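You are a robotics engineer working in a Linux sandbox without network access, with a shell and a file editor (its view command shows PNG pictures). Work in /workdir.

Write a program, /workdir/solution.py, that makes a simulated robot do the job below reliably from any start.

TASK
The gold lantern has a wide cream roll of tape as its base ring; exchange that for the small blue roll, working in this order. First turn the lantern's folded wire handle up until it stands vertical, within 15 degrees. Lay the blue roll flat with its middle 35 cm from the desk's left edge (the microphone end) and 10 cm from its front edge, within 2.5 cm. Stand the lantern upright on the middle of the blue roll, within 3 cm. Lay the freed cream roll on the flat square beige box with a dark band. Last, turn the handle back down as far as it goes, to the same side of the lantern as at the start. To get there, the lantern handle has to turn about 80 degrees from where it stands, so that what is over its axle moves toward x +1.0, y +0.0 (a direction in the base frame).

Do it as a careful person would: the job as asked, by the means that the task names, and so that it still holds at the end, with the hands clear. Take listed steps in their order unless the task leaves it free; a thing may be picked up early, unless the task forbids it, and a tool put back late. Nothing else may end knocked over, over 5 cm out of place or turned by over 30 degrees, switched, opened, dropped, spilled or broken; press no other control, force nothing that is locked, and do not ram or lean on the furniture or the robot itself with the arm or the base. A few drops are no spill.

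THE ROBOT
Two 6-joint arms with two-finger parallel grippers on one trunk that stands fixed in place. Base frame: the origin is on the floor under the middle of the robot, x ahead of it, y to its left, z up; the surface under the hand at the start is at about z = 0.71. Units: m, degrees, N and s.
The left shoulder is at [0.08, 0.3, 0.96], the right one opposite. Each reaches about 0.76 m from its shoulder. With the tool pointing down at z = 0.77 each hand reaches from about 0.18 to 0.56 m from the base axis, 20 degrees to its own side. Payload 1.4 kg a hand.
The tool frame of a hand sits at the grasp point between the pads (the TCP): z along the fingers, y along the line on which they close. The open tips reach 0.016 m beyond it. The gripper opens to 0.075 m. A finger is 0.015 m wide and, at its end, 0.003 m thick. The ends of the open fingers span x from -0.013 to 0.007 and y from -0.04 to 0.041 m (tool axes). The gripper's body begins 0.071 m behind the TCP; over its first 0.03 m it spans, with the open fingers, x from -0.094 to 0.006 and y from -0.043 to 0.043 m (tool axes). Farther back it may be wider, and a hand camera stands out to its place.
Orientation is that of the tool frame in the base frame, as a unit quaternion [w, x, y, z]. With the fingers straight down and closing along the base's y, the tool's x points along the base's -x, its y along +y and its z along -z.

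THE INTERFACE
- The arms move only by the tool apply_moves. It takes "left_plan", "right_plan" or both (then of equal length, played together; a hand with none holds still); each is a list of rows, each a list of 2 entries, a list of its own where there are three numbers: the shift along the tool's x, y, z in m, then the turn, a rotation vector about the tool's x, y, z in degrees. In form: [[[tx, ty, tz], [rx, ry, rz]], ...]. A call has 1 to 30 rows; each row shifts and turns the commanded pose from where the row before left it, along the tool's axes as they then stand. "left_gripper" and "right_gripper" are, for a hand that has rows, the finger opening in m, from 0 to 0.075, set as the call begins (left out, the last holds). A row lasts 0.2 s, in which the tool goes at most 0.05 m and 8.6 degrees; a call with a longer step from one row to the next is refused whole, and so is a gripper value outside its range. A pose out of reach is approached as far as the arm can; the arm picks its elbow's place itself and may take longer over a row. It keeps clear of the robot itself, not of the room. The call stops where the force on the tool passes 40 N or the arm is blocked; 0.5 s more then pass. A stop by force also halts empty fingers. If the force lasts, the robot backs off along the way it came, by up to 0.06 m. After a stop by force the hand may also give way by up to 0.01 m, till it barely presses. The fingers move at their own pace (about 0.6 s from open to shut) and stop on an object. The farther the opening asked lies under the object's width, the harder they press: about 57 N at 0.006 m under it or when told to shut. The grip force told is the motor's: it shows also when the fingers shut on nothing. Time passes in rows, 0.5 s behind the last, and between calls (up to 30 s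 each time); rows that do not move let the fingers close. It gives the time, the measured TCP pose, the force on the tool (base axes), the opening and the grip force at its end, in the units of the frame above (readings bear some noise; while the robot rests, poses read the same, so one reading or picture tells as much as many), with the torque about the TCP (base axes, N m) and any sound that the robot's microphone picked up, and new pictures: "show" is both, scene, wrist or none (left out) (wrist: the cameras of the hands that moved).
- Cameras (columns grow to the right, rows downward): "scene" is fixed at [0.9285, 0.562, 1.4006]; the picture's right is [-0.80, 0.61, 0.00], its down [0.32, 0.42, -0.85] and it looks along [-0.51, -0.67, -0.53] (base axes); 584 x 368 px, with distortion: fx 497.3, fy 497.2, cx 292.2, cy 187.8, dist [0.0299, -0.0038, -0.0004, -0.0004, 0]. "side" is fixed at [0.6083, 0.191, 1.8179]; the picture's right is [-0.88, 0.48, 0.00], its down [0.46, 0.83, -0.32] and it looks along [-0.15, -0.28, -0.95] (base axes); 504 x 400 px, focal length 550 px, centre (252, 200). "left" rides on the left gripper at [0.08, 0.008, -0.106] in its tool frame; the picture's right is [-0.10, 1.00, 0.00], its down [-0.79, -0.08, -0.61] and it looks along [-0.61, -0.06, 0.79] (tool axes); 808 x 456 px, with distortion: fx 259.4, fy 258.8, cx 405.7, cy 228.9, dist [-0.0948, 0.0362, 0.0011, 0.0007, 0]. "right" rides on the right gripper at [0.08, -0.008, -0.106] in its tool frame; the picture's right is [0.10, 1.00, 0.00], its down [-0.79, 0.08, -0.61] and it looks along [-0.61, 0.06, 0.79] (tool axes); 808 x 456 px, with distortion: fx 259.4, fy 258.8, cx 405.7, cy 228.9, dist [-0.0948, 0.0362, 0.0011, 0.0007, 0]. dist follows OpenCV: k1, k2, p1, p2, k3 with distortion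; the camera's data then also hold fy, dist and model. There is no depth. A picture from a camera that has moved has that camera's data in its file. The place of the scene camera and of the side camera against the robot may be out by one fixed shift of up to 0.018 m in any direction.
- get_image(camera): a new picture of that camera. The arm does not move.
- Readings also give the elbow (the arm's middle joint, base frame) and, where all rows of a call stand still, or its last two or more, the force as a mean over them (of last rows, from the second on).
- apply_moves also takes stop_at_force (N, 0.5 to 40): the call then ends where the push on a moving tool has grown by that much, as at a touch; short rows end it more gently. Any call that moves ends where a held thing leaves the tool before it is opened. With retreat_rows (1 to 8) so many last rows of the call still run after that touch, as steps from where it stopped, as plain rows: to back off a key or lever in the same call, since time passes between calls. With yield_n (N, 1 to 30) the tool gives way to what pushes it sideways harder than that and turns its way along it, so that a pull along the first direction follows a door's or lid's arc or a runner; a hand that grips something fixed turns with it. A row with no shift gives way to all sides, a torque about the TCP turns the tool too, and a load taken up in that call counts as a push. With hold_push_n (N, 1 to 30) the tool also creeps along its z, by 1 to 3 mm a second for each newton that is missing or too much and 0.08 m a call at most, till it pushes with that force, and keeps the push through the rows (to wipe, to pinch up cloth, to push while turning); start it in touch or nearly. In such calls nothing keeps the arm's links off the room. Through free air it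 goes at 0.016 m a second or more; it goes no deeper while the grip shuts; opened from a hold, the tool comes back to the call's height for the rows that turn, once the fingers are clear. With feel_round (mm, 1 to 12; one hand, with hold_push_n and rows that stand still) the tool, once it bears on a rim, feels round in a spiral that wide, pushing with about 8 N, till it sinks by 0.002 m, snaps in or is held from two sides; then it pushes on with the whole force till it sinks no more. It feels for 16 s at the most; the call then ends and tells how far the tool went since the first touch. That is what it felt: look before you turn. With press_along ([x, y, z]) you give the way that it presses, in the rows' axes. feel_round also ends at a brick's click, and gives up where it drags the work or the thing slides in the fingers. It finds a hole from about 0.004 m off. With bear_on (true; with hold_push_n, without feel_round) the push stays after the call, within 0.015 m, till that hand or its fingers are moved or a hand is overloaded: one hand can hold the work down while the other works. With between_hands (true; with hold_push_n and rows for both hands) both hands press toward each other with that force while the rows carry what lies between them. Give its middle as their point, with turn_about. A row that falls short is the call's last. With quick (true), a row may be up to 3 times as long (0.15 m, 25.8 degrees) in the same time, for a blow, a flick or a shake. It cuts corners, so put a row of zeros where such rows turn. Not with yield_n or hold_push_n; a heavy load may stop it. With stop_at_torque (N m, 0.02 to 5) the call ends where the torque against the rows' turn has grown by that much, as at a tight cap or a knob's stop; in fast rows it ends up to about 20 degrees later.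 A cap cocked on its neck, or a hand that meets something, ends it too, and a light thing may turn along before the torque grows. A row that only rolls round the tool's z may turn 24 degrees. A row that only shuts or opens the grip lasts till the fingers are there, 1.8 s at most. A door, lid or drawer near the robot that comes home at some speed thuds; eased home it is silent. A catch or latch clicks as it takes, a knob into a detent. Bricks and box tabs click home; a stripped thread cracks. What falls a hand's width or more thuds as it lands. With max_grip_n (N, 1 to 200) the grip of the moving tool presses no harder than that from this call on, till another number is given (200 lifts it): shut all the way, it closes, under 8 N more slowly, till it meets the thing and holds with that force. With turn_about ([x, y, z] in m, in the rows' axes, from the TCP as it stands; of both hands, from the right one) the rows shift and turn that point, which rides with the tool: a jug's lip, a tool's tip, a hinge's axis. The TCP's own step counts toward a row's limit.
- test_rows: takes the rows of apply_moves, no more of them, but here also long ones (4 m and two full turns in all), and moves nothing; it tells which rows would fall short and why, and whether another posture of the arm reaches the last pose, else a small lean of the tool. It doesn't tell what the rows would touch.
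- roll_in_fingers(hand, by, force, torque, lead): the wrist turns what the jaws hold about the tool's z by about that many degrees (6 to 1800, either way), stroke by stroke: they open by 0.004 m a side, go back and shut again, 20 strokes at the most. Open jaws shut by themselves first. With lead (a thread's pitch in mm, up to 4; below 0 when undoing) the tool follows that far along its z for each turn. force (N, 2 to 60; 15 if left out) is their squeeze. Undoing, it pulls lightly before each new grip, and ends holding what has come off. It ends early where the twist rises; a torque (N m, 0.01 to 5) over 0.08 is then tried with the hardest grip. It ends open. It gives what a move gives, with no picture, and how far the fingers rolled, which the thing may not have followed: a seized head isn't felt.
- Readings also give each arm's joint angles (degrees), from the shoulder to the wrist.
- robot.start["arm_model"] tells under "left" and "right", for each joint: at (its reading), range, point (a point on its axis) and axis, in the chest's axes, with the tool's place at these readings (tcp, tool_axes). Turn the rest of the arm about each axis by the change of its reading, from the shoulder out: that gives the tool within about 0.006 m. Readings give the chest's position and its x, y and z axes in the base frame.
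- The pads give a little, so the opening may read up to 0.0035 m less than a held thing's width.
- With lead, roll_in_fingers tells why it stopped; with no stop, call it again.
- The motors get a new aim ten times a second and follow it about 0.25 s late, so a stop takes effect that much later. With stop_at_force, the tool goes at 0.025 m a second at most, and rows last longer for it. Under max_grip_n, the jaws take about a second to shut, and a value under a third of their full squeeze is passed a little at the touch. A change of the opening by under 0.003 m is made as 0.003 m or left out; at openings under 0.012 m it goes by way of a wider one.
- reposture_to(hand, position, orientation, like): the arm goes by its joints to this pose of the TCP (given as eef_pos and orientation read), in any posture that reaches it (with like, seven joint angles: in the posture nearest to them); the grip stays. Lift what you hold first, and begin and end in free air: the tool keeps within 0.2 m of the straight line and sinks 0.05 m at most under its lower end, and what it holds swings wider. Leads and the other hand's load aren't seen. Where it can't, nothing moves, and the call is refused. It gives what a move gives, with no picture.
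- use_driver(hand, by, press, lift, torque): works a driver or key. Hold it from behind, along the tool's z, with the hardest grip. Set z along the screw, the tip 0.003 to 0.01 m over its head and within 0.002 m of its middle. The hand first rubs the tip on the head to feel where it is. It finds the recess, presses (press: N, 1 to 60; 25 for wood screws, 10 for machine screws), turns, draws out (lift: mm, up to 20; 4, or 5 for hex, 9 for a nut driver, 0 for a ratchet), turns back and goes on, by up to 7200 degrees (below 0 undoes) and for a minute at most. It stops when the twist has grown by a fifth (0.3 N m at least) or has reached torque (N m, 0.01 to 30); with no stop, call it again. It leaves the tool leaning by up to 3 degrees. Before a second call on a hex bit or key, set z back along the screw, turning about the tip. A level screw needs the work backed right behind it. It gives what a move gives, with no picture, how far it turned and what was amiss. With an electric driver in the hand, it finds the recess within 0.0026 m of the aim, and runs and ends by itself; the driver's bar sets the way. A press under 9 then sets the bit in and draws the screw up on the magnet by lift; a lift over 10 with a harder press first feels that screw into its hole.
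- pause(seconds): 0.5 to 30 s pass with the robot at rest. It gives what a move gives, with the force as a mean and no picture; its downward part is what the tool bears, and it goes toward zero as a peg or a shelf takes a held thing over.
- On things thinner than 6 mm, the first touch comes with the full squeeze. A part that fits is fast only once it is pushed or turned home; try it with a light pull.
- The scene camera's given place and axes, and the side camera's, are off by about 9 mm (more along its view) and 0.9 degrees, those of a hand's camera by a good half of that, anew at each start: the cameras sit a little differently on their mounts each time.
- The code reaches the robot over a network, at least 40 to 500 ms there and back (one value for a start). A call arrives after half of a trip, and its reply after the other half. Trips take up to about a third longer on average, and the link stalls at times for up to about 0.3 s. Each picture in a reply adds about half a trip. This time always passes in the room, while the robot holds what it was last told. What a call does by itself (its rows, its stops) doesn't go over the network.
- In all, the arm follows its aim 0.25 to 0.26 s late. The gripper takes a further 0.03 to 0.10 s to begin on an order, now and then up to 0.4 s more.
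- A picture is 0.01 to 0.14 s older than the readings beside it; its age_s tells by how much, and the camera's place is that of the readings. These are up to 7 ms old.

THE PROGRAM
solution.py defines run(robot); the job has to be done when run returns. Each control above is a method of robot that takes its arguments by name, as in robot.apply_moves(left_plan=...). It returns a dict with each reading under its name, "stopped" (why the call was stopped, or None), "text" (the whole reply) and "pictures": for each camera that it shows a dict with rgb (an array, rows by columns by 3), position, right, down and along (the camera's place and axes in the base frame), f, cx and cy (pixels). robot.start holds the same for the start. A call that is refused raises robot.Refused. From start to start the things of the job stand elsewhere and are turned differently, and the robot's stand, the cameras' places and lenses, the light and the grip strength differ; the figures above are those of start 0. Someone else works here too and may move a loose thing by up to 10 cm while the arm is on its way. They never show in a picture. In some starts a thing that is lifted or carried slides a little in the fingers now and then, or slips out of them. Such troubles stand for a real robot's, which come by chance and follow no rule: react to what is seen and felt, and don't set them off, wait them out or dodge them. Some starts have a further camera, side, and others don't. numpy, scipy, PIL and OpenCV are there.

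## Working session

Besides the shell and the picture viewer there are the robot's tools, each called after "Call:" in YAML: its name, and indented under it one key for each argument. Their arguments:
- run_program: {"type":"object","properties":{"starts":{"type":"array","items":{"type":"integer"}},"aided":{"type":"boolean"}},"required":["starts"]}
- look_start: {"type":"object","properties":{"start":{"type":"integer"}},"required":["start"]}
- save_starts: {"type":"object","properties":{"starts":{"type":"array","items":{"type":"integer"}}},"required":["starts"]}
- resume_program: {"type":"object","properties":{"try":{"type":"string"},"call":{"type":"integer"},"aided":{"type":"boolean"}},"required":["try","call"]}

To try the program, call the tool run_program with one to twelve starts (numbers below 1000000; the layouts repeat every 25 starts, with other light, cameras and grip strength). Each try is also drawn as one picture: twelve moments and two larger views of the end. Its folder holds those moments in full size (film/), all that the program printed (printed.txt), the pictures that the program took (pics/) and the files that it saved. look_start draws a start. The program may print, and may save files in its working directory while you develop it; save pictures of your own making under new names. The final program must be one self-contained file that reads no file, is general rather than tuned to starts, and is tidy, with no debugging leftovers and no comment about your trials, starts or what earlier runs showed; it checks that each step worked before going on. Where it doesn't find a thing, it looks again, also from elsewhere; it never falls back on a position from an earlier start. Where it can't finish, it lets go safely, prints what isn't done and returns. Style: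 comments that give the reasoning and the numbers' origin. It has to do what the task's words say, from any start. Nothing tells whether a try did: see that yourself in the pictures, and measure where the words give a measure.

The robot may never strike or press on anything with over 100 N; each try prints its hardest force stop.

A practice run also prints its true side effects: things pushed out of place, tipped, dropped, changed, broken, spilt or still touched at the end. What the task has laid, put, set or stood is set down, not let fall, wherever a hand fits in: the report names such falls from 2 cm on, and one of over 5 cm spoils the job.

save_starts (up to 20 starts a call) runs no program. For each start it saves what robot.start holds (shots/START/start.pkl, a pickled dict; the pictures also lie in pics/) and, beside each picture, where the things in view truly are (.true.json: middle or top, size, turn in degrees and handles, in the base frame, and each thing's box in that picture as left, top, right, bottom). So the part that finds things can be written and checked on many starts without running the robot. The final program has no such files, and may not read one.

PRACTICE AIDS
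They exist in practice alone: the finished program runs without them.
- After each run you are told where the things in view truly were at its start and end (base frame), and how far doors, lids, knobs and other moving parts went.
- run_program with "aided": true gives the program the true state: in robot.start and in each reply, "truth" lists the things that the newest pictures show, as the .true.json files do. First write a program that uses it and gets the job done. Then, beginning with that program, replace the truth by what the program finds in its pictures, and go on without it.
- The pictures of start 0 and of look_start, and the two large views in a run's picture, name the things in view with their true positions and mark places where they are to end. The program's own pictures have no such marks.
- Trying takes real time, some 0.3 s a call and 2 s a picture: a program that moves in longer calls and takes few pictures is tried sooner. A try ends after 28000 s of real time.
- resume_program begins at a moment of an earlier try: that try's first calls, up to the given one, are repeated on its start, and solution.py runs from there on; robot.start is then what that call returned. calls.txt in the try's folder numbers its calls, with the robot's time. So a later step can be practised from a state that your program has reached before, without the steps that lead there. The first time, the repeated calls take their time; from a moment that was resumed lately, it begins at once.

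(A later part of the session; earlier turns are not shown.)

View /workdir/pics/v.jpg

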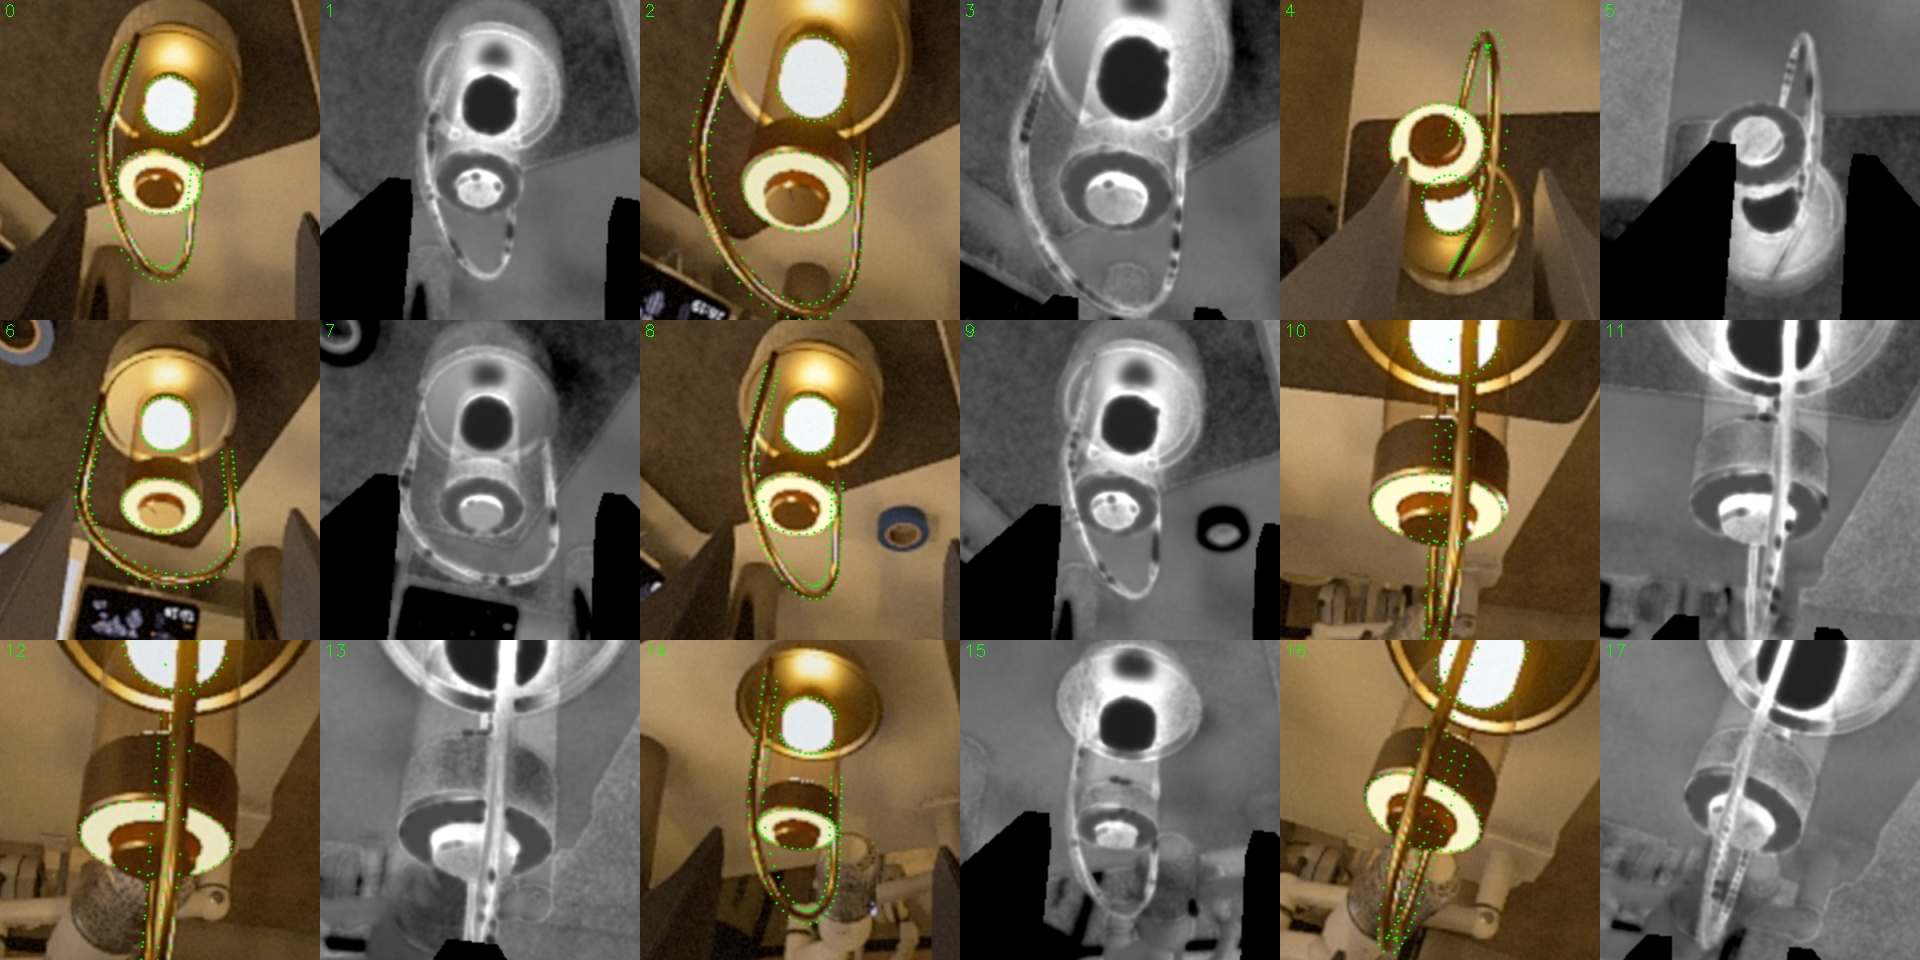

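```bash
cd /workdir && ls && wc -l src/*.py dev/*.py && cat src/p1.py
```

```text
common.py
dev
pics
runs
shots
solution.py
src
start0
  139 src/p1.py
  264 src/p2.py
  276 src/p3.py
  404 src/p4.py
   40 dev/H.py
   27 dev/an2.py
   11 dev/an3.py
   16 dev/an4.py
   42 dev/base.py
   39 dev/e1.py
   26 dev/e2.py
   12 dev/e3.py
   14 dev/fing.py
   42 dev/fing2.py
   90 dev/hooks.py
   15 dev/kin.py
   14 dev/mont.py
   19 dev/ortho.py
   20 dev/over.py
   19 dev/prof.py
   36 dev/shape.py
   12 dev/t1.py
   14 dev/t10.py
   10 dev/t2.py
   20 dev/t3.py
   12 dev/t4.py
   15 dev/t5.py
   24 dev/t6.py
   14 dev/t7.py
    9 dev/t8.py
   14 dev/t9.py
   88 dev/vis0.py
   10 dev/zoom.py
 1807 total
"""Swap the lantern's cream base ring for the blue roll.

The arms' readings are off by up to 7 degrees, so everything is measured with the hand
cameras.  The dark desk mat is the landmark: its outline tells in each picture where the
camera really is, and that in turn corrects a running model of the arm.

All places are in the mat's frame: origin on the desk top at the mat's front left corner,
x to the back, y to the left, z up.  Units are metres and degrees.
"""
import cv2
import numpy as np
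from scipy.ndimage import gaussian_filter1d, maximum_filter1d
from scipy.spatial.transform import Rotation

# From the task.
DESK_HEIGHT = 0.71
GOAL_FROM_LEFT, GOAL_FROM_FRONT = 0.35, 0.10
HANDLE_STOP = 80.0
OPEN = 0.075

# Sizes of the things, as measured.
MAT_DEPTH, MAT_WIDTH, MAT_TOP = 0.342, 0.70, 0.003
BLUE_RADIUS, BLUE_CORE, BLUE_HEIGHT = 0.031, 0.019, 0.019
CREAM_RADIUS, CREAM_HOLE, CREAM_HEIGHT = 0.056, 0.038, 0.025
BOX_HALF, BOX_BAND, BOX_HEIGHT = 0.055, 0.033, 0.014
# The lantern, with heights over its foot: a dish, the bulb on it, a glowing ring on top.
DISH_RADIUS, DISH_HEIGHT = 0.052, 0.031
BULB_RADIUS, BULB_LOW, BULB_HIGH = 0.0205, 0.034, 0.052
RING_RADIUS, RING_HEIGHT = 0.0268, 0.134
AXLE_HEIGHT = 0.033
HANDLE_LENGTH, HANDLE_HALF, HANDLE_BEND, WIRE_RADIUS = 0.160, 0.0545, 0.059, 0.003

# The arm, from robot.start["arm_model"].  Its joints are taken in the order azimuth,
# shoulder, elbow, wrist pitch, wrist yaw, roll.
SHOULDER, SHOULDER_OFFSET = np.array([0.06, 0.3, 0.96]), 0.02
UPPER_ARM, FOREARM, WRIST, ELBOW_BEND = 0.264, 0.2522, 0.0739, 13.75
HAND = np.array([0.0439, 0.0, 0.1664])
JOINT_LOW = np.array([-130.0, -88.0, 20.0, -88.0, -88.0, -118.0])
JOINT_HIGH = np.array([130.0, 118.0, 175.0, 88.0, 88.0, 118.0])

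UP = np.array([0.0, 0.0, 1.0])


class Trouble(Exception):
    """A step could not be done."""


# ---------------------------------------------------------------- poses and kinematics
# A pose is a 4 x 4 matrix.  These functions also take whole stacks of poses or angles.

def pose(position=(0, 0, 0), rotation=np.eye(3)):
    position, rotation = np.asarray(position, float), np.asarray(rotation, float)
    result = np.zeros(np.broadcast_shapes(position.shape[:-1], rotation.shape[:-2]) + (4, 4))
    result[..., :3, :3], result[..., :3, 3], result[..., 3, 3] = rotation, position, 1
    return result


def vector(*parts):
    return np.stack(np.broadcast_arrays(*parts), -1).astype(float)


def turn(axes, *angles):
    """Turns about the moving axes named, one after the other."""
    result = np.eye(3)
    for axis, angle in zip(axes, angles):
        i = "XYZ".index(axis)
        j, k = (i + 1) % 3, (i + 2) % 3
        cos, sin = np.cos(np.radians(angle)), np.sin(np.radians(angle))
        step = np.zeros(np.shape(angle) + (3, 3))
        step[..., i, i], step[..., j, j], step[..., k, k] = 1, cos, cos
        step[..., k, j], step[..., j, k] = sin, -sin
        result = result @ step
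    return result


def spin(rotvec):
    rotvec = np.asarray(rotvec, float)
    matrices = Rotation.from_rotvec(rotvec.reshape(-1, 3), degrees=True).as_matrix()
    return matrices.reshape(rotvec.shape + (3,))


def twist(six):
    """The pose for a shift and a rotation vector."""
    return pose(six[..., :3], spin(six[..., 3:]))


def between(start, end):
    """The shift and rotation vector, in start's axes, that lead to end."""
    step = np.linalg.inv(start) @ end
    return np.r_[step[:3, 3], Rotation.from_matrix(step[:3, :3]).as_rotvec(degrees=True)]


def place(frame, points):
    """Points given in a frame, as seen from outside it."""
    return points @ frame[..., :3, :3].swapaxes(-1, -2) + frame[..., None, :3, 3]


def facing(heading, tilt=0.0, lean=0.0):
    """A tool orientation.  From straight down, with the camera looking along the heading,
    tilt swings the fingers ahead and lean swings them to the left."""
    return turn("ZXY", heading, lean, 180.0 - np.asarray(tilt))


def forward(joints, side):
    """The tool's pose in the base frame, and the places of the elbow, the wrist, the
    knuckle and the motor that stands out from it."""
    azimuth, shoulder, elbow, pitch, yaw, roll = np.moveaxis(joints, -1, 0)
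    outward = turn("Z", azimuth)[..., 0]
    point = SHOULDER * [1, side, 1] + SHOULDER_OFFSET * outward
    points = []
    for length, angle in ((UPPER_ARM, shoulder), (FOREARM, shoulder + elbow - ELBOW_BEND),
                          (WRIST, shoulder + elbow + pitch)):
        angle = np.radians(angle)[..., None]
        point = point + length * (np.sin(angle) * outward + np.cos(angle) * UP)
        points.append(point)
    knuckle = turn("ZY", azimuth, shoulder + elbow + pitch)
    points.append(point - 0.06 * knuckle[..., 0])
    rotation = knuckle @ turn("XZ", yaw, roll)
    return pose(point + rotation @ HAND, rotation), np.stack(points, -2)


def inverse(tool, side):
    """The joint angles for a tool pose.  Out of reach, the elbow comes out under its limit."""
    rotation = tool[..., :3, :3]
    x, y, z = np.moveaxis(tool[..., :3, 3] - rotation @ HAND - SHOULDER * [1, side, 1], -1, 0)
    azimuth = np.arctan2(y, x)
    local = turn("Z", -np.degrees(azimuth)) @ rotation
    hand = np.arctan2(local[..., 0, 2], local[..., 2, 2]) % (2 * np.pi)
    yaw = -np.arcsin(np.clip(local[..., 1, 2], -1, 1))
    roll = np.arctan2(local[..., 1, 0], local[..., 1, 1])
    out, up = np.hypot(x, y) - SHOULDER_OFFSET - WRIST * np.sin(hand), z - WRIST * np.cos(hand)
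    cosine = (out**2 + up**2 - UPPER_ARM**2 - FOREARM**2) / (2 * UPPER_ARM * FOREARM)
    bend = np.arccos(np.clip(cosine, -1, 1)) - np.maximum(cosine - 1, 0)
    shoulder = np.arctan2(out, up) - np.arctan2(FOREARM * np.sin(bend),
                                                UPPER_ARM + FOREARM * np.cos(bend))
    elbow = bend + np.radians(ELBOW_BEND)
    return np.degrees(vector(azimuth, shoulder, elbow, hand - shoulder - elbow, yaw, roll))
```

```bash
cd /workdir && cat src/p2.py
```

```text
# ---------------------------------------------------------------- outlines
# An outline is an array of short pieces, each with two ends, that run with the brighter
# side on their left as the camera sees them.

def pieces(points):
    return np.stack([points[:-1], points[1:]], 1)


def line(start, end, step=0.012):
    count = max(1, round(np.linalg.norm(np.subtract(end, start)) / step))
    return pieces(np.linspace(start, end, count + 1))


def circle(radius, z, start=0, end=360):
    angles = np.radians(np.linspace(start, end, round(abs(end - start) / 12) + 1))
    return pieces(vector(radius * np.cos(angles), radius * np.sin(angles), z))


def barrel(radius, low, high, eye):
    """An upright cylinder from above: the near half of its foot, the far half of its top."""
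    near = np.degrees(np.arctan2(eye[1], eye[0]))
    return np.vstack([circle(radius, low, near - 90, near + 90),
                      circle(radius, high, near + 90, near + 270)])


def mat_outline():
    """The mat's sides, short of their round corners, and the desk's front edge beside it."""
    back, right, z, corner = MAT_DEPTH, -MAT_WIDTH, MAT_TOP / 2, 0.015
    return np.vstack([line([0, right + corner, z], [0, -corner, z]),
                      line([corner, 0, z], [back - corner, 0, z], 0.008),
                      line([back, -corner, z], [back, right + corner, z]),
                      line([back - corner, right, z], [corner, right, z]),
                      line([-0.001, 0.28, z], [-0.001, 0.01, z])])


def corner_outline():
    """The desk's front left corner, which is rounded, and what shows of its left edge."""
    radius = 0.035
    return np.vstack([line([0.14, 0, 0], [radius, 0, 0], 0.005),
                      circle(radius, 0, 90, 180) + [radius, -radius, 0]])


def blue_outline(eye=None):
    """With no eye given, only the top face."""
    outer = (circle(BLUE_RADIUS, BLUE_HEIGHT) if eye is None
             else barrel(BLUE_RADIUS, 0, BLUE_HEIGHT, eye))
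    return np.vstack([outer, circle(BLUE_CORE, BLUE_HEIGHT, 360, 0)])


def cream_outline(eye=None):
    """The top face, which is brighter than the walls."""
    return np.vstack([circle(CREAM_RADIUS, CREAM_HEIGHT), circle(CREAM_HOLE, CREAM_HEIGHT, 360, 0)])


def lid_outline(start, end):
    """A strip of the box's lid, between two values of x."""
    half = BOX_HALF
    corners = vector([start, end, end, start, start], [-half, -half, half, half, -half], BOX_HEIGHT)
    return np.vstack([line(*side, 0.007) for side in pieces(corners)])


def glow_outline(eye=None):
    """The lantern's bulb, and its ring round the dial."""
    ring = circle(RING_RADIUS, RING_HEIGHT)
    if eye is None:
        return np.vstack([ring, circle(BULB_RADIUS + 0.001, (BULB_LOW + BULB_HIGH) / 2)])
    return np.vstack([ring, barrel(BULB_RADIUS, BULB_LOW, BULB_HIGH, eye)])


def handle_points(angle, count=25):
    """The wire's middle line in the lantern's frame; a positive angle folds it toward -x."""
    bend, straight = np.linspace(0, np.pi, count), HANDLE_LENGTH - HANDLE_BEND
    legs = np.linspace(0.015, straight, count // 2, endpoint=False)
    out = np.r_[legs, straight + HANDLE_BEND * np.sin(bend), legs[::-1]]
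    side = HANDLE_HALF * np.r_[np.ones_like(legs), np.cos(bend), -np.ones_like(legs)]
    angle = np.radians(angle)[..., None]
    return vector(-out * np.sin(angle), side, AXLE_HEIGHT + out * np.cos(angle))


def handle_outline(angle, eye):
    wire = pieces(handle_points(angle))
    left = np.cross(eye - wire, (wire[:, 1] - wire[:, 0])[:, None])
    radius = WIRE_RADIUS + 0.004 * np.linalg.norm(eye - wire, axis=-1)    # blur adds a pixel
    left *= (radius / np.linalg.norm(left, axis=-1))[..., None]
    return np.vstack([wire - left, (wire + left)[:, ::-1]])


def finger_outline():
    """Both open fingers as the hand's camera sees them, in tool axes (fitted to pictures)."""
    outer = [[.0067, .0602, -.0639], [.0094, .0582, -.0539], [.0077, .0584, -.0480],
             [.0078, .0438, -.0134], [.0074, .0386, .0165]]
    tip = [[.0064, .0407, .0147], [.0063, .0380, .0149]]
    inner = [[-.0004, .0363, .0133], [-.0167, .0365, -.0045], [-.0441, .0384, -.0351]]
    finger = np.vstack([line(start, end, 0.0035) for part in (outer, tip, inner)
                        for start, end in zip(part, part[1:])])
    return np.vstack([finger[:, ::-1], finger * [1, -1, 1]])


# ---------------------------------------------------------------- pictures

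def sample(image, pixels):
    """The image's values at these pixels; NaN outside it."""
    pixels = np.clip(pixels, -9, 9999).astype(np.float32)
    return cv2.remap(image, pixels[..., 0], pixels[..., 1], cv2.INTER_LINEAR,
                     borderMode=cv2.BORDER_CONSTANT, borderValue=np.nan)


def given_pose(data):
    """A camera's pose in the base frame, as the robot tells it."""
    axes = np.transpose([data["right"], data["down"], data["along"]])
    return pose(data["position"], Rotation.from_matrix(axes).as_matrix())


class Picture:
    """A picture and its camera's pose.  Its channels are logarithms, so that an edge is as
    strong in any light and under any colour cast; the offsets calm the grain in the dark."""

    def __init__(self, data, camera):
        self.focal = np.array([data["f"], data.get("fy", data["f"])])
        self.centre = np.array([data["cx"], data["cy"]])
        self.distortion = data.get("dist", np.zeros(5))
        self.camera = camera
        rgb = cv2.GaussianBlur(data["rgb"].astype(np.float32), (0, 0), 0.8)
        self.light = np.log(rgb.mean(2) + 12)
        self.blue = np.log((rgb[..., 2] + 12) / (rgb[..., 0] + 12))
        self.gold = 0.3 * self.light - self.blue    # the light fills in the wire's white glints

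    def pixels(self, points, camera=None):
        camera = self.camera if camera is None else camera
        local = (points - camera[:3, 3]) @ camera[:3, :3]
        depth = np.maximum(local[..., 2], 1e-3)
        x, y = local[..., 0] / depth, local[..., 1] / depth
        k1, k2, p1, p2, _ = self.distortion
        square = np.minimum(x * x + y * y, 6)   # the lens model holds no farther out
        radial = 1 + k1 * square + k2 * square**2
        return self.centre + self.focal * vector(
            x * radial + 2 * p1 * x * y + p2 * (square + 2 * x * x),
            y * radial + p1 * (square + 2 * y * y) + 2 * p2 * x * y)

    def hide(self, points):
        """Blank what lies behind the hull of these points."""
        hull = cv2.convexHull(self.pixels(points).astype(np.int32))
        for channel in (self.light, self.blue, self.gold):
            cv2.fillConvexPoly(channel, hull, np.nan)

    def search(self, channel, outline, area, yaws=(0,), cell=0.002):
        """How well an outline fits, from -1 to 1, for each yaw and each place in an area
        (x from, x to, y from, y to).  Gives the scores and their (x, y, yaw)."""
        pad = int(np.linalg.norm(outline[..., :2], axis=-1).max() / cell) + 2
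        xs, ys = (np.arange(low - pad * cell, high + pad * cell, cell)
                  for low, high in np.reshape(area, (2, 2)))
        scores = np.zeros((len(yaws), len(xs), len(ys)), np.float32)
        for z in np.unique(outline[:, 0, 2]):
            # The picture as seen from straight above, were all of it at this height.
            top = sample(channel, self.pixels(vector(xs[:, None], ys, z)))
            slope = np.nan_to_num(np.gradient(top))
            slope /= np.hypot(np.hypot(*slope), 0.06)
            slope = [cv2.GaussianBlur(part, (0, 0), 1.0) for part in slope]
            for score, yaw in zip(scores, yaws):
                level = outline[outline[:, 0, 2] == z] @ turn("Z", yaw).T
                left = np.cross(UP, level[:, 1] - level[:, 0])
                left /= np.linalg.norm(left, axis=1)[:, None] * len(outline)
                cells = np.rint(level.mean(1)[:, :2] / cell).astype(int) + pad
                for part, weight in zip(slope, left.T):
                    kernel = np.zeros((2 * pad + 1, 2 * pad + 1), np.float32)
                    np.add.at(kernel, tuple(cells.T), weight)
                    score += cv2.filter2D(part, -1, kernel)
        places = vector(xs[pad:-pad, None], ys[pad:-pad], np.array(yaws)[:, None, None])
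        return scores[:, pad:-pad, pad:-pad], places


def search_handle(picture, foot, yaws):
    """The lantern's yaw and the handle's angle that lay the wire best on a gold streak."""
    angles = np.arange(-86, 87, 2.0)
    frames = pose(foot, turn("Z", np.array(yaws)[:, None]))
    points = place(frames, handle_points(angles)).reshape(len(yaws) * len(angles), -1, 3)
    pixels = picture.pixels(points)
    left = np.gradient(pixels, axis=1)[..., ::-1] * [1, -1]
    distance = np.linalg.norm(points - picture.camera[:3, 3], axis=-1, keepdims=True)
    left *= ((3 + 2 * WIRE_RADIUS * picture.focal[0] / distance)
             / (np.linalg.norm(left, axis=-1, keepdims=True) + 1e-9))
    gold = cv2.GaussianBlur(picture.gold, (0, 0), 1.2)
    streak = sample(gold, pixels) - np.maximum(sample(gold, pixels + left), sample(gold, pixels - left))
    scores = np.clip(np.nan_to_num(streak) / 0.2, -0.3, 1).mean(1)
    return yaws[scores.argmax() // len(angles)], angles[scores.argmax() % len(angles)], scores.max()


def best_place(scores, places):
    return places.reshape(-1, 3)[scores.argmax()], scores.max()


def fit_edges(image, pixels, first, reach):
    """Pull an outline onto an image's edges.  pixels(x) draws it for the unknowns x, each
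    expected at 0 +- 1; edges are sought up to `reach` pixels from where the first guess has
    them.  Gives x, its covariance, and how well each piece is borne out, from 0 to 1."""
    count = len(first)

    def across(x, reach):
        """The rise in brightness across each piece, and how the unknowns move the piece."""
        ends = pixels(x)
        along = ends[:, 1] - ends[:, 0]
        length = np.linalg.norm(along, axis=1)[:, None] + 1e-9
        left = along[:, ::-1] * [1, -1] / length
        offsets = left[:, None] * np.arange(-reach - 1, reach + 2)[:, None]
        profile = np.mean([sample(image, (ends[:, 0] + share * along)[:, None] + offsets)
                           for share in (1 / 6, 3 / 6, 5 / 6)], 0)
        rise = np.maximum(np.nan_to_num(profile[:, 2:] - profile[:, :-2]), 0) * (length < 60)
        motion = [((pixels(x + 0.01 * unit) - ends).mean(1) * left).sum(1) / 0.01
                  for unit in np.eye(count)]
        return rise, np.transpose(motion)

    def trust(rise):
        return rise**2 / (rise**2 + 0.12**2)

    # First try many random guesses against blurred edges, and breed the best with less blur.
    random = np.random.default_rng(0)
    rise, motion = across(first, reach)
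    seen = rise.max(1) > 0
    rise, motion = trust(rise[seen]), motion[seen]
    guesses = np.vstack([first, random.normal(size=(3000, count)) * 1.2])
    for blur in (6, 4, 3, 2, 1.5, 1, 0.7):
        wide = gaussian_filter1d(maximum_filter1d(rise, 2 * int(blur) + 1), blur / 2 + 0.3)
        wide[:, [0, -1]] = 0
        shifts = np.clip(np.rint((guesses - first) @ motion.T) + reach, 0, 2 * reach).astype(int)
        scores = wide[np.arange(len(wide)), shifts].sum(1) - (guesses**2).sum(1) / 2
        guesses = guesses[np.argsort(-scores)[:30]]
        stiffness = motion.T @ motion * count / (len(motion) + 1) / blur**2 + np.eye(count)
        spread = np.linalg.inv(np.linalg.cholesky(4 * stiffness))
        children = np.repeat(guesses, 40, 0) + random.normal(size=(1200, count)) @ spread
        guesses = np.vstack([guesses, children])
    x = guesses[0]

    # Then least squares on the nearest edge of each piece, with outliers weighed down.
    for near in (5, 4, 3, 3):
        rise, motion = across(x, near)
        offsets = np.arange(-near, near + 1)
        peak = np.clip((rise * np.exp(-0.5 * (offsets / (near - 1))**2)).argmax(1), 1, 2 * near - 1)
        before, top, after = (rise[np.arange(len(rise)), peak + i] for i in (-1, 0, 1))
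        curve = np.minimum(before - 2 * top + after, -1e-6)
        wanted = offsets[peak] + np.clip((before - after) / curve / 2, -1, 1)
        quality = trust(top) * (top >= np.maximum(before, after))
        step = np.zeros(count)
        for scale in (3, 2, 1.5, 1, 1, 1):
            support = quality / (1 + ((wanted - motion @ step) / scale)**2)**2
            stiffness = motion.T @ (motion * support[:, None]) + np.eye(count)
            step = np.linalg.solve(stiffness, motion.T @ (support * wanted) - x)
        x = x + step
    return x, np.linalg.inv(stiffness), support


def find_mat(pictures):
    """The mat's corner (x, y, yaw) in the base frame, roughly, from the fixed cameras."""
    middle = np.array([MAT_DEPTH / 2, -MAT_WIDTH / 2, 0])
    total = 0
    for name in pictures.keys() - {"left", "right"}:
        picture = Picture(pictures[name], pose(-DESK_HEIGHT * UP) @ given_pose(pictures[name]))
        scores, places = picture.search(picture.light, mat_outline() - middle,
                                        (0.2, 1.1, -0.8, 0.6), np.arange(-80, 81, 2), 0.006)
        # These cameras disagree by up to 3 cm on the desk.
        total = total + scores / 4 + maximum_filter1d(maximum_filter1d(scores, 9, 1), 9, 2)
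    (x, y, yaw), _ = best_place(total, places)
    return np.r_[([x, y, 0] - turn("Z", yaw) @ middle)[:2], yaw]
```

```bash
cd /workdir && cat src/p3.py
```

```text
# ---------------------------------------------------------------- keeping clear
# Obstacles are cylinders, rows of (middle, axis, half length, radius).  The arm is a set
# of balls, rows of (middle, radius).

def rod(start, end, radius):
    start, span = np.array(start), np.subtract(end, start)
    length = np.linalg.norm(span)
    return np.r_[start + span / 2, span / length, length / 2, radius]


def post(foot, height, radius):
    return rod(foot, np.add(foot, height * UP), radius)


def clearances(balls, obstacles):
    """Each ball's distance from the nearest obstacle."""
    balls, obstacles = balls.astype(np.float32), np.array(obstacles, np.float32)
    points, middles, axes = balls[..., :3], obstacles[:, :3], obstacles[:, 3:6]
    along = points @ axes.T - (middles * axes).sum(1)
    square = (points**2).sum(-1)[..., None] - 2 * points @ middles.T + (middles**2).sum(1)
    across = np.sqrt(np.maximum(square - along**2, 0)) - obstacles[:, 7]
    along = abs(along) - obstacles[:, 6]
    outside = np.hypot(np.maximum(along, 0), np.maximum(across, 0))
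    return (outside + np.minimum(np.maximum(along, across), 0)).min(-1) - balls[..., 3]


def bulk(tools, links, gap, cargo=()):
    """Balls that fill the arm: cargo, fingers from their tips back, the gripper's body, its
    motor and camera (in tool axes, after the task's figures), then forearm and wrist."""
    finger = np.array([[-.001, .002, .009, .008], [-.006, .004, -.007, .012],
                       [-.008, .006, -.026, .015], [-.008, .009, -.052, .017],
                       [-.036, .004, -.048, .014]]) + [0, gap / 2, 0, 0]
    hand = np.vstack([*cargo, np.stack([finger, finger * [1, -1, 1, 1]], 1).reshape(-1, 4),
                      [[x, y, -.086, .024] for x in (-.012, -.044, -.076) for y in (-.03, .03)],
                      [[-.044, 0, -.125, .034], [-.044, 0, -.165, .034]],
                      [[.03, 0, -.115, .014], [.085, 0, -.11, .02]]])
    shares = [[.75, .25, 0, 0], [.5, .5, 0, 0], [.25, .75, 0, 0], *np.eye(4)[1:]]
    middles = np.concatenate([place(tools, hand[:, :3]), shares @ links], -2)
    return vector(*np.moveaxis(middles, -1, 0), np.r_[hand[:, 3], [0.036] * 3, [0.042] * 3])


def glide(start, end, count):
    """Poses along the straight line from start to end, turning evenly."""
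    return start @ twist(np.linspace(0, 1, count)[:, None] * between(start, end))


# The beam under the shoulders, in the base frame, as test_rows keeps the hands off it.
TRUNK = [post([0.165 - 3, 0, 0.79], 0.087, 3)]

COMFORT = 0.03      # more room than this is no better
TIGHT = 0.002       # with less room than this a move is not made


# ---------------------------------------------------------------- the arm

class Arm:
    """One arm, moved by where its fingers truly are in the mat's frame.

    What is wrong with the readings is kept in a Kalman filter of 16 numbers: the mat's x, y,
    z and yaw in the base frame, an offset for each joint, and a shift and turn of the hand.
    """

    def __init__(self, robot, name):
        self.robot, self.name, self.side = robot, name, 1 if name == "left" else -1
        self.errors, self.doubt = np.zeros(16), np.zeros((16, 16))
        self.fingers = np.eye(4)    # the true tool, from where the camera's mount would have it
        self.backdrops = []         # pictures of the open fingers, to find that out
        self.grip, self.weight = OPEN, 0.0
        self.read(robot.start)
        self.aim = self.joints - self.sag(self.joints)
        self.mount = (np.linalg.inv(forward(self.joints, self.side)[0])
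                      @ given_pose(robot.start["pictures"][name]))

    def assume_mat(self, corner):
        """Start the filter.  The spreads are those of a rough find and of the task's text."""
        self.errors = np.r_[corner[:2], 0, corner[2], np.zeros(12)]
        self.doubt = np.diag([0.03, 0.03, 0.003, 3] + [2] * 6 + [0.008] * 3 + [1] * 3)**2

    def read(self, reply):
        w, x, y, z = reply[f"{self.name}_orientation"]
        tool = pose(reply[f"{self.name}_eef_pos"], Rotation.from_quat([x, y, z, w]).as_matrix())
        self.joints, self.gap = inverse(tool, self.side), reply[f"{self.name}_finger_gap"]

    def base(self, errors):
        return np.linalg.inv(pose(errors[:3] + DESK_HEIGHT * UP, turn("Z", errors[3])))

    def hand(self, errors):
        return (self.base(errors) @ forward(self.joints + errors[4:10], self.side)[0]
                @ twist(errors[10:]))

    @property
    def tool(self):
        return self.hand(self.errors) @ self.fingers

    def joints_for(self, tools):
        """What the joints read when the fingers are truly at these poses."""
        flange = np.linalg.inv(twist(self.errors[10:]) @ self.fingers)
        in_base = np.linalg.inv(self.base(self.errors)) @ tools @ flange
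        return inverse(in_base, self.side) - self.errors[4:10]

    def sag(self, joints):
        """How far the soft joints come to rest from their aim: a part that is always there,
        and a part from the weight in the hand (give in degrees per N m, as measured)."""
        if not self.weight:
            return np.array([0, 0, 1.5, -1, 0, 0])
        nudged = joints[..., None, :] + np.vstack([np.zeros(6), np.eye(6)])
        heights = forward(nudged, self.side)[0][..., 2, 3]
        levers = (heights[..., :1] - heights[..., 1:]) / np.radians(1)
        return [0, 0, 1.5, -1, 0, 0] + self.weight * levers * [0, 0.75, 1.5, 4.0, 5.5, 5.5]

    # Seeing.

    def look(self):
        """Take a picture and tell from the mat in it where the camera is."""
        picture = self.photograph()
        outline = mat_outline()
        picture.mat_seen = self.measure(picture, picture.light, lambda _: outline)[1].sum()
        return picture

    def photograph(self):
        data = self.robot.get_image(camera=self.name)["pictures"][self.name]
        picture = Picture(data, self.hand(self.errors) @ self.mount)
        if self.gap > OPEN - 0.002:
            self.backdrops.append(picture.light.copy())
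        inside = self.gap / 2 - 0.002
        finger = np.array([[.009, inside, .02], [.009, inside + .008, .02], [-.002, inside, .02],
                           [.011, inside + .028, -.055], [-.085, inside, -.068],
                           [.011, inside, -.075]])
        body = np.array([[x, y, z] for x in (.012, -.09) for y in (-.06, .06)
                         for z in (-.066, -.12)])
        for part in (finger, finger * [1, -1, 1], body):
            picture.hide(place(self.tool, part))
        return picture

    def measure(self, picture, channel, outline, spread=(), reach=40, least=0.0):
        """Fit outline(unknowns) and the camera's pose to the newest picture.  The unknowns are
        expected at 0 +- spread.  Gives them and each piece's support; the filter learns from
        the fit if the mean support is at least `least`."""
        hand = self.hand(self.errors)
        slopes = np.transpose([between(hand, self.hand(self.errors + 1e-3 * unit)) / 1e-3
                               for unit in np.eye(16)])
        root = np.linalg.cholesky(slopes @ self.doubt @ slopes.T)
        modes = self.doubt @ np.linalg.solve(root, slopes).T    # the six that move the camera

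        def pixels(x):
            camera = self.hand(self.errors + modes @ x[:6]) @ self.mount
            return picture.pixels(outline(x[6:] * spread), camera)

        x, doubt, support = fit_edges(channel, pixels, np.zeros(6 + len(spread)), reach)
        if support.mean() >= least:
            self.errors = self.errors + modes @ x[:6]
            self.doubt = self.doubt - modes @ (np.eye(6) - doubt[:6, :6]) @ modes.T
            picture.camera = self.hand(self.errors) @ self.mount
        return x[6:] * spread, support

    def find_fingers(self, picture):
        """The camera sits up to 17 mm off its told place on the gripper.  The mean of several
        pictures blurs all but the fingers, whose outline then gives the true place."""
        image, outline = np.mean(self.backdrops, 0), finger_outline()
        spread = np.array([0.004, 0.004, 0.008, 0.4, 0.4, 0.4])     # most along its view

        def pixels(x):
            return picture.pixels(outline, self.mount @ twist(x * spread))

        fits = [fit_edges(image, pixels, fit_edges(image, pixels, first, 45)[0], 20)
                for first in np.random.default_rng(0).normal(size=(6, 6))]
        x, _, support = max(fits, key=lambda fit: fit[2].mean())
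        self.fingers = self.mount @ np.linalg.inv(self.mount @ twist(x * spread))
        return support.mean()

    # Planning.

    def room(self, tools, obstacles, gap, cargo=()):
        """The least clearance at each pose.  A degree from a joint's end counts as 3 mm."""
        joints = self.joints_for(tools)
        aims = joints - self.sag(joints)
        slack = 0.003 * np.minimum(aims - JOINT_LOW, JOINT_HIGH - aims).min(-1)
        # The robot guards its trunk by the aims, wherever the arm truly is.
        trunk = clearances(bulk(*forward(aims, self.side), gap), TRUNK).min(-1)
        links = place(self.base(self.errors), forward(joints + self.errors[4:10], self.side)[1])
        balls = bulk(tools, links, gap, cargo)
        over_desk = balls[..., 2] - balls[..., 3] - MAT_TOP
        over_desk[..., :len(cargo) + 6] += COMFORT    # fingers and cargo have their work there
        things = np.minimum(over_desk, clearances(balls, obstacles)).min(-1)
        return np.minimum.reduce([slack, trunk, things])

    def as_obstacles(self):
        links = place(self.base(self.errors), forward(self.joints + self.errors[4:10], self.side)[1])
        hand = place(self.tool, np.array([[-.02, 0, .02], [-.04, 0, -.17], [.1, 0, -.11]]))
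        return [rod(links[0], links[1], 0.045), rod(links[1], links[3], 0.06),
                rod(hand[0], hand[1], 0.07), rod(hand[1], hand[2], 0.03)]

    def route(self, goal, obstacles, gap, cargo=()):
        """A clear way to the goal, and its least room: the straight line, bent by three sine
        waves that a cross-entropy search picks.  Cargo stays level, low and over the desk,
        so that it comes to no harm if it slips."""
        straight = glide(self.tool, goal, 32)
        waves = np.sin(np.pi * np.linspace(0, 1, 32)[:, None] * [1, 2, 3])
        freedom = [.06, .06, .004, 0, 0, 25] if len(cargo) else [.06, .06, .08, 15, 15, 20]
        spread, centre = np.outer([1, 0.5, 0.3], freedom), np.zeros((3, 6))
        random, bends = np.random.default_rng(0), np.zeros((1, 3, 6))
        for round_ in range(14):
            offsets = waves @ bends
            offsets[..., 2] = np.maximum(offsets[..., 2], 0)
            ways = pose(straight[:, :3, 3] + offsets[..., :3],
                        spin(offsets[..., 3:]) @ straight[:, :3, :3])
            room = self.room(ways, obstacles, gap, cargo)
            if len(cargo):
                depth = place(ways, np.mean(cargo, 0)[None, :3])[..., 0, 0]
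                room = np.minimum(room, depth)
            lack = np.maximum(COMFORT - room, 0) / COMFORT
            jumps = abs(np.diff(self.joints_for(ways), axis=1)).max((1, 2))
            cost = ((lack**3).mean(1) + (lack**3).max(1) + np.maximum(jumps - 12, 0)
                    + 0.004 * ((bends / np.maximum(freedom, 0.001))**2).sum((1, 2)))
            order = np.argsort(cost)
            way, least = ways[order[0]], room[order[0]]
            if round_ == 0 and least.min() >= min(least[0], least[-1], COMFORT) - 0.002 > TIGHT:
                break
            if round_:
                centre = bends[order[:12]].mean(0)
                spread = 0.6 * bends[order[:12]].std(0) + 0.4 * spread
            bends = np.vstack([bends[order[:1]], centre + spread * random.normal(size=(100, 3, 6))])
        return way, least

    # Moving.

    def send(self, rows, **options):
        reply = self.robot.apply_moves(**{f"{self.name}_plan": rows,
                                          f"{self.name}_gripper": self.grip}, **options)
        before = self.joints
        self.read(reply)
        # Play and flex make the hand's error drift as the joints move.
        drift = min(abs(self.joints - before).max() / 20, 1) + 0.02
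        self.doubt[10:, 10:] += drift * np.diag([0.002] * 3 + [0.4] * 3)**2
        return reply

    def follow(self, tools, step=0.03, weight=None):
        """Move through these poses, at most `step` a row.  Rows shift the aim, not the tool, so
        they are reckoned from where the joints are now.  With a weight given, the aim takes
        it up or puts it down on the way.  Tells whether the call ran to its end."""
        joints = np.vstack([self.joints, self.joints_for(np.array(tools))])
        rest = self.joints - self.aim - self.sag(self.joints)
        self.weight = self.weight if weight is None else weight
        aims = np.vstack([self.aim, (joints - self.sag(joints) - rest)[1:]])
        aims[1:] = np.clip(aims[1:], JOINT_LOW - [0, 0, 4, 0, 0, 0], JOINT_HIGH - 0.5)
        poses = forward(aims, self.side)[0]
        moves = np.array([between(*pair) for pair in zip(poses, poses[1:])])
        lengths = np.maximum(np.linalg.norm(moves[:, :3], axis=1) / step,
                             np.linalg.norm(moves[:, 3:], axis=1) / (200 * step))
        marks = np.r_[0, np.cumsum(lengths + 1e-6)]
        even = np.linspace(0, marks[-1], int(marks[-1] * 1.1) + 2)
        aims = vector(*(np.interp(even, marks, column) for column in aims.T))
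        poses = forward(aims, self.side)[0]
        rows = [between(*pair).reshape(2, 3).tolist() for pair in zip(poses, poses[1:])]
        for first in range(0, len(rows), 30):
            reply = self.send(rows[first:first + 30])
            self.aim = aims[min(first + 30, len(rows))]
            if reply["stopped"] or "out of reach" in reply["text"]:
                self.aim = self.joints - self.sag(self.joints)
                return False
        return True

    def move(self, goal, step=0.012, within=0.0015, weight=None):
        """Go straight to a pose, then take out what the joints' friction has left."""
        for _ in range(4):
            if not self.follow(glide(self.tool, goal, 6)[1:], step, weight):
                return False
            if np.linalg.norm(between(self.tool, goal)[:3]) < within:
                break
        return True

    def set_grip(self, opening):
        self.grip = opening
        self.send([[[0, 0, 0], [0, 0, 0]]] * 4)
```

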